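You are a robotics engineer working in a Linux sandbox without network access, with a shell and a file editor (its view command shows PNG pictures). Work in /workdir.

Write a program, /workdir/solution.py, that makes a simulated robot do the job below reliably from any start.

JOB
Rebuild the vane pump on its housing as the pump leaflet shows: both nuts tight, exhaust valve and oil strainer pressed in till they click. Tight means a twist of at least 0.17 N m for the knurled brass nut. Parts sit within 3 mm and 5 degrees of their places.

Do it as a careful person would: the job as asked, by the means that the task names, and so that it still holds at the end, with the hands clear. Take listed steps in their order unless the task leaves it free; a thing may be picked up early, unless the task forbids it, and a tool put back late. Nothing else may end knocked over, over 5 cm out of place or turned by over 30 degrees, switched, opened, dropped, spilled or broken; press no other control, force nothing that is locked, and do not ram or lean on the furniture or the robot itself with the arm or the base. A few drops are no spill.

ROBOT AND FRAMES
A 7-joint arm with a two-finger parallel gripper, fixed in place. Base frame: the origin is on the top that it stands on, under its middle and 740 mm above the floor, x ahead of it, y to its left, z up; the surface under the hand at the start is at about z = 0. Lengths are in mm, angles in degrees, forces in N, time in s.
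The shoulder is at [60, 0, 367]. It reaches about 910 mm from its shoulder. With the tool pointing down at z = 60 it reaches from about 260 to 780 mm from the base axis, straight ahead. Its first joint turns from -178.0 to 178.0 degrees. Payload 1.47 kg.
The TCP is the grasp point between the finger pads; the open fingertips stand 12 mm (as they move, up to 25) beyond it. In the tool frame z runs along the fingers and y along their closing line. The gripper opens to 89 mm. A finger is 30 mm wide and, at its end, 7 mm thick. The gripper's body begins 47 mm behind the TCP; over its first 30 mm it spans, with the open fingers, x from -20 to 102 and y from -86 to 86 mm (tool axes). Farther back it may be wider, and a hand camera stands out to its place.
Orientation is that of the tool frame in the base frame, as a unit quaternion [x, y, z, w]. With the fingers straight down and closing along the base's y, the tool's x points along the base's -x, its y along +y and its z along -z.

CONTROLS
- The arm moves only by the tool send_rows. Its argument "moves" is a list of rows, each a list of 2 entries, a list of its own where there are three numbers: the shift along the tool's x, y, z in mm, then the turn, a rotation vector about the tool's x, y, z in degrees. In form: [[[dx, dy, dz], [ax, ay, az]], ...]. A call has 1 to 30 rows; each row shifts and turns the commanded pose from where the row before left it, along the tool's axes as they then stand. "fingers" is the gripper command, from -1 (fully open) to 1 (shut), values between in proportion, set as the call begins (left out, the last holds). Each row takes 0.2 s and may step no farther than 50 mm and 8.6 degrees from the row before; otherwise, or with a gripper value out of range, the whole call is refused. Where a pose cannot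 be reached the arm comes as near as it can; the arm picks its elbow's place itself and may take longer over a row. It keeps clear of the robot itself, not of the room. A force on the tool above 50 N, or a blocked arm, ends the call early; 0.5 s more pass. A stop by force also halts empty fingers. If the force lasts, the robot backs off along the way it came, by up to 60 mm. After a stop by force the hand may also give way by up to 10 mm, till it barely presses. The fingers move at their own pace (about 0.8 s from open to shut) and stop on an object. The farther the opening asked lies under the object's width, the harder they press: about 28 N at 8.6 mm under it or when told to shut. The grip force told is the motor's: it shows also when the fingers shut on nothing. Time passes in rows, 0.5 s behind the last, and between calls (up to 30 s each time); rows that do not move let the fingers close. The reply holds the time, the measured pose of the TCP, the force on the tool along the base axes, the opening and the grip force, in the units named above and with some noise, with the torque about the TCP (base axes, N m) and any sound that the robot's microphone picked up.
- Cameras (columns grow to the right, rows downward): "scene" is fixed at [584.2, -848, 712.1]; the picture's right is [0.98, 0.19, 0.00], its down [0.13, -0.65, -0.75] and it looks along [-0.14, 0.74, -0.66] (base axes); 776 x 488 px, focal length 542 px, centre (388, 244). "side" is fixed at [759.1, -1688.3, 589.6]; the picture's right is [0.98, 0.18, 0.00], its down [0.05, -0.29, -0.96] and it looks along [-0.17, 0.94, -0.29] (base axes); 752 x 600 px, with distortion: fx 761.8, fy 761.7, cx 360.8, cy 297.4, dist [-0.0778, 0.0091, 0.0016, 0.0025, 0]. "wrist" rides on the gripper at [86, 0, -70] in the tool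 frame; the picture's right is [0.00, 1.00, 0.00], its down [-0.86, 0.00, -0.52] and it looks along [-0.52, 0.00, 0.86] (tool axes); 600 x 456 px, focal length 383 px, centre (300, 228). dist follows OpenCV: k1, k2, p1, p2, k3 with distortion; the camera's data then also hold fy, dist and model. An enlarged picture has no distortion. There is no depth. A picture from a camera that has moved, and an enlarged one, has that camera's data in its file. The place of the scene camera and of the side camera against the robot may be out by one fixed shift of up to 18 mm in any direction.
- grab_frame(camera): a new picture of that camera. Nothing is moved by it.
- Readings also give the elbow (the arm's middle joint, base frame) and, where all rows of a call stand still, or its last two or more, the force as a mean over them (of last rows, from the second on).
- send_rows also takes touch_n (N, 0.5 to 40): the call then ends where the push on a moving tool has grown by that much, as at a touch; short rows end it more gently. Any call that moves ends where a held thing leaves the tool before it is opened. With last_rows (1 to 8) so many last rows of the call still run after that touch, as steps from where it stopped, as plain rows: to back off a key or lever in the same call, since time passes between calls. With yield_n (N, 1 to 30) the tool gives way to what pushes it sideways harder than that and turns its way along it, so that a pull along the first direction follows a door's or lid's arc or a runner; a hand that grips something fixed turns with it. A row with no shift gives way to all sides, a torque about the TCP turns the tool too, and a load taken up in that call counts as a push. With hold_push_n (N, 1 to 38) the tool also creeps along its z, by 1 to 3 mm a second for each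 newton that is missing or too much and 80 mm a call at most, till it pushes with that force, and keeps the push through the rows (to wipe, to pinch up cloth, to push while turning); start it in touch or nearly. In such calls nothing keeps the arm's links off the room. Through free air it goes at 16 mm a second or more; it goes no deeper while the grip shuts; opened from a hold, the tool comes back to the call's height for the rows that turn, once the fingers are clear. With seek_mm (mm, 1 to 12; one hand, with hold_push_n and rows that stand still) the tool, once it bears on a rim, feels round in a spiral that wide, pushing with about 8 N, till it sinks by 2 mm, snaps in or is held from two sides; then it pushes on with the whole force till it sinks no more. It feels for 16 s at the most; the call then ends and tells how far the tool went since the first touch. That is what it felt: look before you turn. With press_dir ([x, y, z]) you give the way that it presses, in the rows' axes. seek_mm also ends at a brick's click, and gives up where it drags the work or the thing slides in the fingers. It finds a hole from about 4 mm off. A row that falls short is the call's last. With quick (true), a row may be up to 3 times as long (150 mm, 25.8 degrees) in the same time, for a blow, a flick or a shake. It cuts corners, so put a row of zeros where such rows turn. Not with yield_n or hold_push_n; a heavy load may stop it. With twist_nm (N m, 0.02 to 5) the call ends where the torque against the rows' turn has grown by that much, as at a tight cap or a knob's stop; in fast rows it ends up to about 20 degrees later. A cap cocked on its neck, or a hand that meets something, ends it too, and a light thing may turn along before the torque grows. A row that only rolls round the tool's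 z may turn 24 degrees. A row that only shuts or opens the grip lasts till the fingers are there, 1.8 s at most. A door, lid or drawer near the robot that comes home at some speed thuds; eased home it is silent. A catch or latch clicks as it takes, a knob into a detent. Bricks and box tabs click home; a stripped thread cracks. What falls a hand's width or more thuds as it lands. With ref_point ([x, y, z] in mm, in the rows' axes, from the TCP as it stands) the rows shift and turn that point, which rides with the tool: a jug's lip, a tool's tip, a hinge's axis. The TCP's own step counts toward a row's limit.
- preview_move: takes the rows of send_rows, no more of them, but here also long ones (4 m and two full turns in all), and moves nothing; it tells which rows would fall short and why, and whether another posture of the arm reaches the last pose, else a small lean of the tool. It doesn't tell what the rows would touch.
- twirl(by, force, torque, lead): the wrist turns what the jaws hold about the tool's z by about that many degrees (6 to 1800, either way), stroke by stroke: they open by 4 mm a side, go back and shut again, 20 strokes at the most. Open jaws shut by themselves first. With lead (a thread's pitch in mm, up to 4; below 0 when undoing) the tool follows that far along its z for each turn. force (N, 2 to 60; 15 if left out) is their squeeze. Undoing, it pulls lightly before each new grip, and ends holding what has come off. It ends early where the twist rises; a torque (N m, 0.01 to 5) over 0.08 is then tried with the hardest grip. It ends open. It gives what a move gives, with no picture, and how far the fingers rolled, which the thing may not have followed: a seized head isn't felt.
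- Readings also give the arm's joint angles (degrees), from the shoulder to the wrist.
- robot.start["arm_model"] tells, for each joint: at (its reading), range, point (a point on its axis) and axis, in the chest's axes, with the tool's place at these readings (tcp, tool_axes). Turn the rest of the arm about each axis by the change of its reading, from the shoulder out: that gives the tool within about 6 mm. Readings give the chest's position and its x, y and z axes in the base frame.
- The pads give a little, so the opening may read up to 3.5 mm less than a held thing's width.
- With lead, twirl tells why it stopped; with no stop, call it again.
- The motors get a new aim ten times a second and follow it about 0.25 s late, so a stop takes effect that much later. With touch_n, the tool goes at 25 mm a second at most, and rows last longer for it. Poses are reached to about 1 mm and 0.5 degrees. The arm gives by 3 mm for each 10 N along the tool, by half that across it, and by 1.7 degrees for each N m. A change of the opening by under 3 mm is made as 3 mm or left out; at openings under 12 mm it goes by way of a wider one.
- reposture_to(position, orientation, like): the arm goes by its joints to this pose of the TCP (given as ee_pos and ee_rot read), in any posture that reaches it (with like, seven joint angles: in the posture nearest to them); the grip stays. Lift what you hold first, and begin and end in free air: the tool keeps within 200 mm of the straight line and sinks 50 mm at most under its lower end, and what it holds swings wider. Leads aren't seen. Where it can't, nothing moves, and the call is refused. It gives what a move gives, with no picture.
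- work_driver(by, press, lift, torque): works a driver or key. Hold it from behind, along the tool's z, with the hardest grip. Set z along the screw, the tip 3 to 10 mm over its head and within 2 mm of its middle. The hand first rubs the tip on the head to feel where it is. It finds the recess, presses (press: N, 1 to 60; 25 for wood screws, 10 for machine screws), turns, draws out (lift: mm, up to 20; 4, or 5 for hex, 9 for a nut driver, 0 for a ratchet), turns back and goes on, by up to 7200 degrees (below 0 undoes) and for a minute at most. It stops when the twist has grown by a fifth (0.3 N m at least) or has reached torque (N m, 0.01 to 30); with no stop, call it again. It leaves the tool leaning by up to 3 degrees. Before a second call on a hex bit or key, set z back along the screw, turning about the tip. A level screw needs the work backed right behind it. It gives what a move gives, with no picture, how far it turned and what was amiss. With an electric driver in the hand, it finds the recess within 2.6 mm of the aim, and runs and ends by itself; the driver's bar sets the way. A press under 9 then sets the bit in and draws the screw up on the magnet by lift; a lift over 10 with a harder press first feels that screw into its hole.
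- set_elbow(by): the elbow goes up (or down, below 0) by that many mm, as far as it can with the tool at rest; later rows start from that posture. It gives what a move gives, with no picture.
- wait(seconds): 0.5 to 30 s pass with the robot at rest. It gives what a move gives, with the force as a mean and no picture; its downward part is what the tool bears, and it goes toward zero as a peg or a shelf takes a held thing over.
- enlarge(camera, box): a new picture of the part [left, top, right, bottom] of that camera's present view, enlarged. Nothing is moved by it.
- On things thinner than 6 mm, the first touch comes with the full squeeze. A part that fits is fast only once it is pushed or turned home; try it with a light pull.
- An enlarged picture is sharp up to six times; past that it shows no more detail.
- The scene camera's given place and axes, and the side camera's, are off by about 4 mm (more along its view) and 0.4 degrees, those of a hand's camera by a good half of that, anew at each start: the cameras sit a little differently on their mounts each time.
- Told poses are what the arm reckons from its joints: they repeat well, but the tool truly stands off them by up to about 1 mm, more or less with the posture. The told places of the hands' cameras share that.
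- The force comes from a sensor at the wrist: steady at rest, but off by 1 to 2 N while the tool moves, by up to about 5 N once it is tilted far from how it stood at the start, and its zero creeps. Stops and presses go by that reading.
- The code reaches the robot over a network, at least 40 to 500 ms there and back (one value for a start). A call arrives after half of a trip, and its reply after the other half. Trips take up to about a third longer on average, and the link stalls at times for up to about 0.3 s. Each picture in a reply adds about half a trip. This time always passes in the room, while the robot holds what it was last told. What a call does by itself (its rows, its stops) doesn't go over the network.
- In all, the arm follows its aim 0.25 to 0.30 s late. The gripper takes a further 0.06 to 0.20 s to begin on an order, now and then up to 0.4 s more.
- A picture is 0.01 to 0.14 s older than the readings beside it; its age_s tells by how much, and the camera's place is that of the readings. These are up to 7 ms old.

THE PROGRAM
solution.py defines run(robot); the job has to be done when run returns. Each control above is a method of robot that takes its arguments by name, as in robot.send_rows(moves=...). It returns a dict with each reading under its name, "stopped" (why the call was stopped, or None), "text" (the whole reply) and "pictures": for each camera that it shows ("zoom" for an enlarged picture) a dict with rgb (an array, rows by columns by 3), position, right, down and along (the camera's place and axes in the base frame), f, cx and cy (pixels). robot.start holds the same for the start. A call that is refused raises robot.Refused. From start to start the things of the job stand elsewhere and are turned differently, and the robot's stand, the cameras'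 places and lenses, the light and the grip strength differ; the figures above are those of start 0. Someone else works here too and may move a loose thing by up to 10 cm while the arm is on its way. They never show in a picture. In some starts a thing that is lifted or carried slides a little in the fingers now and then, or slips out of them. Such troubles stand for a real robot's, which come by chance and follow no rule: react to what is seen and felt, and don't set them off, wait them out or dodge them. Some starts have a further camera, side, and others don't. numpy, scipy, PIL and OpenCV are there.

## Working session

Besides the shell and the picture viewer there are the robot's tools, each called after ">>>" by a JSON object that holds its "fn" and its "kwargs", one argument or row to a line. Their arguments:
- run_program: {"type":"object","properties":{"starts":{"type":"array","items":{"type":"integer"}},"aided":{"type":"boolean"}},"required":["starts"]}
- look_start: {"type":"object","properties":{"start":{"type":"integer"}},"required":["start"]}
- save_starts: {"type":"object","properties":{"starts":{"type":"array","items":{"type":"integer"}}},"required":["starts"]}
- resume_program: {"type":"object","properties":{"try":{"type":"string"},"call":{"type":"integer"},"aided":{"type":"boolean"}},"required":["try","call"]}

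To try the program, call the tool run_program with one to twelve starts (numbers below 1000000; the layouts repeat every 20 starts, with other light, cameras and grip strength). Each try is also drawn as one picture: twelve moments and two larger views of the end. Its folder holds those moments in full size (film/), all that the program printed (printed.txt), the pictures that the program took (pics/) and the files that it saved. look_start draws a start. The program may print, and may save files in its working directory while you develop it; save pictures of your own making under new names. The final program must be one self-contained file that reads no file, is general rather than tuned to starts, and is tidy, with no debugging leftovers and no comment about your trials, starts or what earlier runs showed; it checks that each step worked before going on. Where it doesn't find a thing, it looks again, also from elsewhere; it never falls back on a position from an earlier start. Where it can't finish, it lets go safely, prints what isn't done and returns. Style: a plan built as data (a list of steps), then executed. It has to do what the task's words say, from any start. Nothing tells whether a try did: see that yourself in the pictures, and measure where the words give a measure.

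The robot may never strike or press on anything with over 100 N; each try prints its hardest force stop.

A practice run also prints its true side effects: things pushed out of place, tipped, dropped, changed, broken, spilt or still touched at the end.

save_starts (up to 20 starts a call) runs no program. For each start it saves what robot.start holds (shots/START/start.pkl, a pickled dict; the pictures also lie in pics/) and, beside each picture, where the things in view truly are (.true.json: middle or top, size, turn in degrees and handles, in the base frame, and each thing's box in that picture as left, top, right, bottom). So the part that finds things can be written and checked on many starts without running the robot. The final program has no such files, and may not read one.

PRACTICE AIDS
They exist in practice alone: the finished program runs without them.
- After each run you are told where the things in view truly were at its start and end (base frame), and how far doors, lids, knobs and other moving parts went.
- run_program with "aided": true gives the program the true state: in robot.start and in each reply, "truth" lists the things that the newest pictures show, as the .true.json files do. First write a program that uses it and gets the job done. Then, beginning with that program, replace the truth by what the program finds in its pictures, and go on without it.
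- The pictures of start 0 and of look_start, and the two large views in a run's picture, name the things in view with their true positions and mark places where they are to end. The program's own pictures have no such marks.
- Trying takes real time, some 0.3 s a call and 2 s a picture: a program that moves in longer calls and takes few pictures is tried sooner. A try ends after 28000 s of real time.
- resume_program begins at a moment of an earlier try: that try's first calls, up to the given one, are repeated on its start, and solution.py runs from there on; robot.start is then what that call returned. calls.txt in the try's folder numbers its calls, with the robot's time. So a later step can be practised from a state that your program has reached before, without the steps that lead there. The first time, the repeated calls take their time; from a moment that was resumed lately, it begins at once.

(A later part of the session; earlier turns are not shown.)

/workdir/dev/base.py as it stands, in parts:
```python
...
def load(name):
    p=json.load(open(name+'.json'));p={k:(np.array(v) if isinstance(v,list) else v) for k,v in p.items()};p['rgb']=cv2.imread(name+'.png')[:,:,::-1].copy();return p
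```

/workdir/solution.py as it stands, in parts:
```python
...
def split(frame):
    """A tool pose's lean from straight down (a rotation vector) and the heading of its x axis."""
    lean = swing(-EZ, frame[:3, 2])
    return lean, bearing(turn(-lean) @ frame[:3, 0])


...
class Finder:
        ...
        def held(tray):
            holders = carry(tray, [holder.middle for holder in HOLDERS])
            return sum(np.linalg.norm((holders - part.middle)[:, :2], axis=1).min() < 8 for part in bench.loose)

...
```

```bash
cd /workdir && cp /tmp/solution_041.py solution.py; cat > dev/vstat.py <<'E'
import glob,re,sys
num=lambda s:[float(x) for x in re.findall(r'-?\d+\.?\d*(?:e-?\d+)?',s.split('s]',1)[1])]
rows=[]
for f in sorted(glob.glob('/workdir/runs/%s*/log.txt'%sys.argv[1])):
    t=open(f).read()
    for T in t.split(' TRIAL ')[1:]:
        L=T.split(' END ')[0].split('\n');head=L[0];L=[l for l in L[1:] if 's]' in l]
        lo=[i for i,l in enumerate(L) if ' lower ' in l]
        if not lo: continue
        pre=L[:lo[0]+1];held=[num(l) for l in pre if 's] held' in l][0];sl=[num(l) for l in pre if 'slid?' in l]
        rem=[l.split()[3][:4]+' '+l.split()[4] for l in L if ' remedy ' in l]
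        rows.append((head.split()[0].zfill(2),f[-11:-8],' '.join(head.split()[1:3]),'q',held[-1],[(s[0],s[2],s[4],s[-1]) for s in sl],'touch',round(num(pre[-1])[2]+3.4,1),*rem))
    print(f[-11:-8],t.count('NOGRASP'),re.findall('TROUBLE (.{30})',t))
for r in sorted(rows,key=lambda r:r[:2]): print(*r)
E
python3 dev/vstat.py 042 | cut -c1-170
```

```text
131 0 ['the exhaust valve does not go ']
136 0 []
139 1 ['there is no clear way for the ']
145 0 []
146 0 []
149 0 []
00 131 -42.3 [-7.81 q 0.13 [(1.87, -3.88, -1.88, 0.8)] touch 13.3 work 13.49 real 13.87 work 12.18 seek 12.12 real 12.17 work 10.88 seek 10.14 real 10.24 work 7.35 work 6
00 136 -42.3 [-7.28 q 0.61 [(-3.3, 2.65, -2.13, 0.86)] touch 6.4 work 4.6
00 139 -42.3 [-6.7 q 0.63 [(-2.36, 2.11, -0.89, 0.88)] touch 5.6
00 145 42.3 [ q 0.45 [(0.45, 0.52, -5.14, 0.6), (2.65, -2.95, -6.19, 0.65)] touch 7.7 work 5.2
00 146 -42.3 [-7.08 q 0.12 [(-3.22, 5.22, -1.93, 0.39), (1.24, -0.87, -18.52, 0.5)] touch 8.0 work 6.01
00 149 42.3 [ q 0.23 [(1.16, 1.61, -0.81, 0.65)] touch 7.1 work 7.12 real 7.0 work 5.72
08 131 -34.3 [ q 0.37 [(-0.03, -1.07, 5.38, 0.87)] touch 7.8 work 5.99
08 131 8.0 [-0.16 q 0.66 [(-0.16, 0.15, -4.96, 0.88)] touch 6.5 work 6.63 real 6.59 work 6.69 seek 4.2
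08 136 -34.3 [ q 0.34 [(-0.02, -0.81, -1.57, 0.48), (-1.13, -0.72, -10.99, 0.5)] touch 7.0 work 5.78
08 136 -34.3 [-0.04 q 0.32 [(-0.97, 1.08, 6.0, 0.86)] touch 7.4 work 5.64
08 139 -34.3 [ q 0.61 [(-1.6, 2.11, 1.84, 0.85)] touch 6.3 work 4.64
08 139 -34.3 [-0.23 q 0.28 [(1.16, -2.23, 5.39, 0.71)] touch 9.5 work 7.76 real 8.61 work 7.2 seek 7.78 real 9.21 work 7.94 seek 7.3 real 4.88
08 145 34.3 [ q 0.16 [(-0.13, 0.02, -8.07, 0.56), (0.84, -0.44, -12.35, 0.75)] touch 7.5 work 5.79
08 145 34.3 [ q 0.18 [(-1.1, -1.73, 3.5, 0.53), (1.17, -0.23, -17.18, 0.76)] touch 7.3 work 5.4
08 146 -34.3 [-0.19 q 0.78 [(-1.16, 1.44, 1.42, 0.92)] touch 5.6
08 146 -34.3 [ q 0.72 [(-0.35, 0.28, 1.2, 0.9)] touch 7.4 work 5.71
08 149 34.3 [ q 0.41 [(-0.14, -0.14, -7.71, 0.87)] touch 7.4 work 5.82
08 149 34.3 [ q 0.37 [(0.03, 0.13, -8.89, 0.87)] touch 7.5 work 5.92 real 6.69 work 4.47
16 131 -26.3 [ q 0.75 [(0.4, -1.04, -0.24, 0.8)] touch 6.2 work 4.0
16 131 16.0 [-0.15 q 0.8 [(-0.29, -0.6, -0.14, 0.79)] touch 6.9 work 6.78 real 6.93 work 6.82 seek 5.84
16 136 -26.3 [ q 0.69 [(0.47, -0.9, -0.27, 0.8)] touch 7.2 work 5.67
16 136 -26.3 [-0.48 q 0.8 [(0.41, -0.31, -0.13, 0.82)] touch 8.2 work 6.43 real 6.81 work 4.77
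16 139 -26.3 [ q 0.76 [(0.87, -1.21, 0.08, 0.8)] touch 6.7 work 5.05
16 139 -26.3 [ q 0.78 [(0.81, -1.25, -0.52, 0.83)] touch 7.5 work 5.64
16 145 26.3 [ q 0.52 [(-0.19, -0.29, -1.03, 0.61), (1.91, -3.22, -1.71, 0.69)] touch 7.3 work 5.66
16 145 26.3 [-0.1 q 0.6 [(-0.11, -0.1, -1.04, 0.68)] touch 7.4 work 5.77
16 146 -26.3 [ q 0.69 [(0.25, -0.86, 0.43, 0.75)] touch 7.0 work 5.39
16 146 -26.3 [-0.7 q 0.76 [(-0.45, 0.12, 0.99, 0.74)] touch 7.8 work 5.69
16 149 26.3 [ q 0.77 [(0.01, 0.01, -0.42, 0.78)] touch 7.7 work 6.15 real 6.27 work 4.6
16 149 26.3 [ q 0.74 [(-0.1, -0.11, -1.39, 0.75)] touch 7.5 work 5.96 real 6.65 work 4.67
24 131 -18.3 [ q 0.73 [(0.71, -1.65, -1.51, 0.85)] touch 6.9 work 5.26
24 131 -24.0 [ q 0.74 [(0.94, -1.1, -1.15, 0.88)] touch 7.4 work 5.46
24 136 -18.3 [ q 0.86 [] touch 6.7 work 5.15
24 136 -18.3 [ q 0.77 [(0.75, -0.97, -0.94, 0.81)] touch 6.8 work 5.02
24 139 -18.3 [-0.33 q 0.73 [(0.21, -0.21, -1.0, 0.84)] touch 7.4 work 5.59
24 139 -18.3 [-0.14 q 0.69 [(0.12, -0.48, -1.31, 0.73)] touch 6.7 work 4.84
24 145 18.3 [ q 0.71 [(-0.16, 0.21, -1.85, 0.74)] touch 7.1 work 5.46
24 145 18.3 [-0.35 q 0.61 [(-0.22, 0.13, -1.82, 0.76)] touch 6.8 work 5.26
24 146 -18.3 [-0.5 q 0.65 [(0.13, -0.67, -1.63, 0.76)] touch 7.6 work 6.04 real 6.81 work 5.21
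24 146 -18.3 [ q 0.67 [(-0.54, 0.38, 0.6, 0.69)] touch 7.2 work 5.43
24 149 18.3 [-0.24 q 0.81 [(-0.29, -0.2, -0.72, 0.81)] touch 7.9 work 6.11 real 6.33 work 4.62
24 149 18.3 [-0.06 q 0.73 [(-0.18, -0.03, -0.73, 0.75)] touch 7.5 work 5.81
32 131 -10.3 [ q 0.76 [(0.52, -0.49, -2.08, 0.92)] touch 6.0 work 4.39
32 136 -10.3 [ q 0.75 [(0.57, -1.09, -2.06, 0.86)] touch 7.3 work 5.49
32 139 -10.3 [ q 0.69 [(0.32, -0.81, -1.73, 0.73)] touch 6.7 work 5.14
32 145 10.3 [-0.07 q 0.54 [(-0.28, 0.39, 1.26, 0.78)] touch 6.8 work 4.9
32 146 -10.3 [ q 0.69 [(-0.29, 0.38, -1.94, 0.81)] touch 7.8 work 6.19 real 7.25 work 5.67
32 149 10.3 [-0.36 q 0.74 [(-0.28, 0.08, 1.3, 0.78)] touch 7.2 work 5.67
40 131 -2.3 [10.94 q 0.21 [(-0.23, -2.16, -3.46, 0.91)] touch 6.3 work 4.83
40 136 -2.3 [10.4 q 0.73 [(0.13, -0.54, -2.3, 0.8)] touch 6.3 work 4.53
40 145 2.3 [-0.48 q 0.45 [(-0.19, 0.66, -4.44, 0.81)] touch 6.4 work 4.75
40 146 2.3 [-0.29 q 0.63 [(-0.23, 0.41, -1.41, 0.68)] touch 7.6 work 5.99 real 7.09 work 5.29
40 149 2.3 [-0.08 q 0.66 [(-0.07, 0.32, -5.43, 0.86)] touch 7.0 work 5.18
```

```bash
cd /workdir; tail -22 runs/042_start139/log.txt | cut -c1-230; python3 -c "
import json,glob
f=sorted(glob.glob('/workdir/shots/*/pics/*scene*.true.json')+glob.glob('/workdir/shots/*/*scene*.true.json'))[0];d=json.load(open(f));print([x for x in (d if isinstance(d,list) else list(d.values())[0]) if 'valve' in str(x)])"; sed -n '/def allows/,/^class /p' src/d_hand.py | head -48
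```

```text
    h.get_clear()
    ~~~~~~~~~~~^^
  File "solution.py", line 2208, in get_clear
    self.put_away()
    ~~~~~~~~~~~~~^^
  File "solution.py", line 2184, in put_away
    return self.set_down()
           ~~~~~~~~~~~~~^^
  File "solution.py", line 2173, in set_down
    self.descend(shifted(self.grasp.tool_for(self.grasp.goal), -EZ * 2.2), height, touch)
    ~~~~~~~~~~~~^^^^^^^^^^^^^^^^^^^^^^^^^^^^^^^^^^^^^^^^^^^^^^^^^^^^^^^^^^^^^^^^^^^^^^^^^
  File "solution.py", line 2129, in descend
    self.arm.move(above, 60)
    ~~~~~~~~~~~~~^^^^^^^^^^^
  File "solution.py", line 1062, in move
    self.glide(self.straight(goal, speed))
    ~~~~~~~~~~^^^^^^^^^^^^^^^^^^^^^^^^^^^^
  File "solution.py", line 1055, in glide
    raise Trouble(f"the arm stopped short ({self.reading['stopped'] or 'out of reach'})")
<run_path>.Trouble: the arm stopped short (out of reach)

[513 950s] real 1802 cpu 75 pics 87
    def allows(self, joints, margin):
        return joints is not None and (np.minimum(joints - self.limits[:, 0], self.limits[:, 1] - joints) > margin).all()

    def link_points(self, joints):
        """Points along the middle of the elbow, the forearm and the wrist."""
        tool, points, axes = self.forward(joints)
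        return np.vstack([points[2:4], points[5] - np.outer((0, 50, 100, 150, 210, 270), axes[4]),
                          tool[:3, 3] - np.outer((175, 215, 250), tool[:3, 2])])


def split(frame):
    """A tool pose's lean from straight down (a rotation vector) and the heading of its x axis."""
    lean = swing(-EZ, frame[:3, 2])
    return lean, bearing(turn(-lean) @ frame[:3, 0])


def tool_pose(position, heading, lean=(0, 0, 0)):
    return pose(position, turn(lean) @ turn(EZ * heading) @ np.diag([1.0, -1, -1]))


def stand_clouds(shoulder):
    """Points on the robot's mounting plate, its pedestal, its column and the mast behind it."""
    return [Prism([rectangle(138, 173, (-2, 47), 6.0)], 70, 100).skin()[::2], Lathe([(112, 0), (112, 70)]).skin()[::7],
            Lathe([(66, 100), (66, 300), (85, 320), (85, 430)], centre=shoulder[:2]).skin()[::23],
            Lathe([(32, 100), (32, 800)], centre=(-95, 159)).skin()[::41]]


class Fence:Traceback (most recent call last):
  File "<string>", line 3, in <module>
    f=sorted(glob.glob('/workdir/shots/*/pics/*scene*.true.json')+glob.glob('/workdir/shots/*/*scene*.true.json'))[0];d=json.load(open(f));print([x for x in (d if isinstance(d,list) else list(d.values())[0]) if 'valve' in str(x)])
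                                                                                                                                                              ^^^^^^^^^^^^^^^^^^^^^^^^^^^^^^^^^^^^^^^^^^^^^^^^
TypeError: 'float' object is not iterable
```

```bash
cd /workdir; cmp solution.py /tmp/solution_041.py && echo same; wc -l src/*.py solution.py
```

```text
same
    87 src/a_geom.py
   204 src/b_shapes.py
   197 src/c_parts.py
   195 src/d_hand.py
   281 src/e_vision.py
   253 src/f_arm.py
   483 src/g_world.py
   230 src/h_grasp.py
   581 src/i_work.py
    43 src/z_run.py
  2519 solution.py
  5073 total
```

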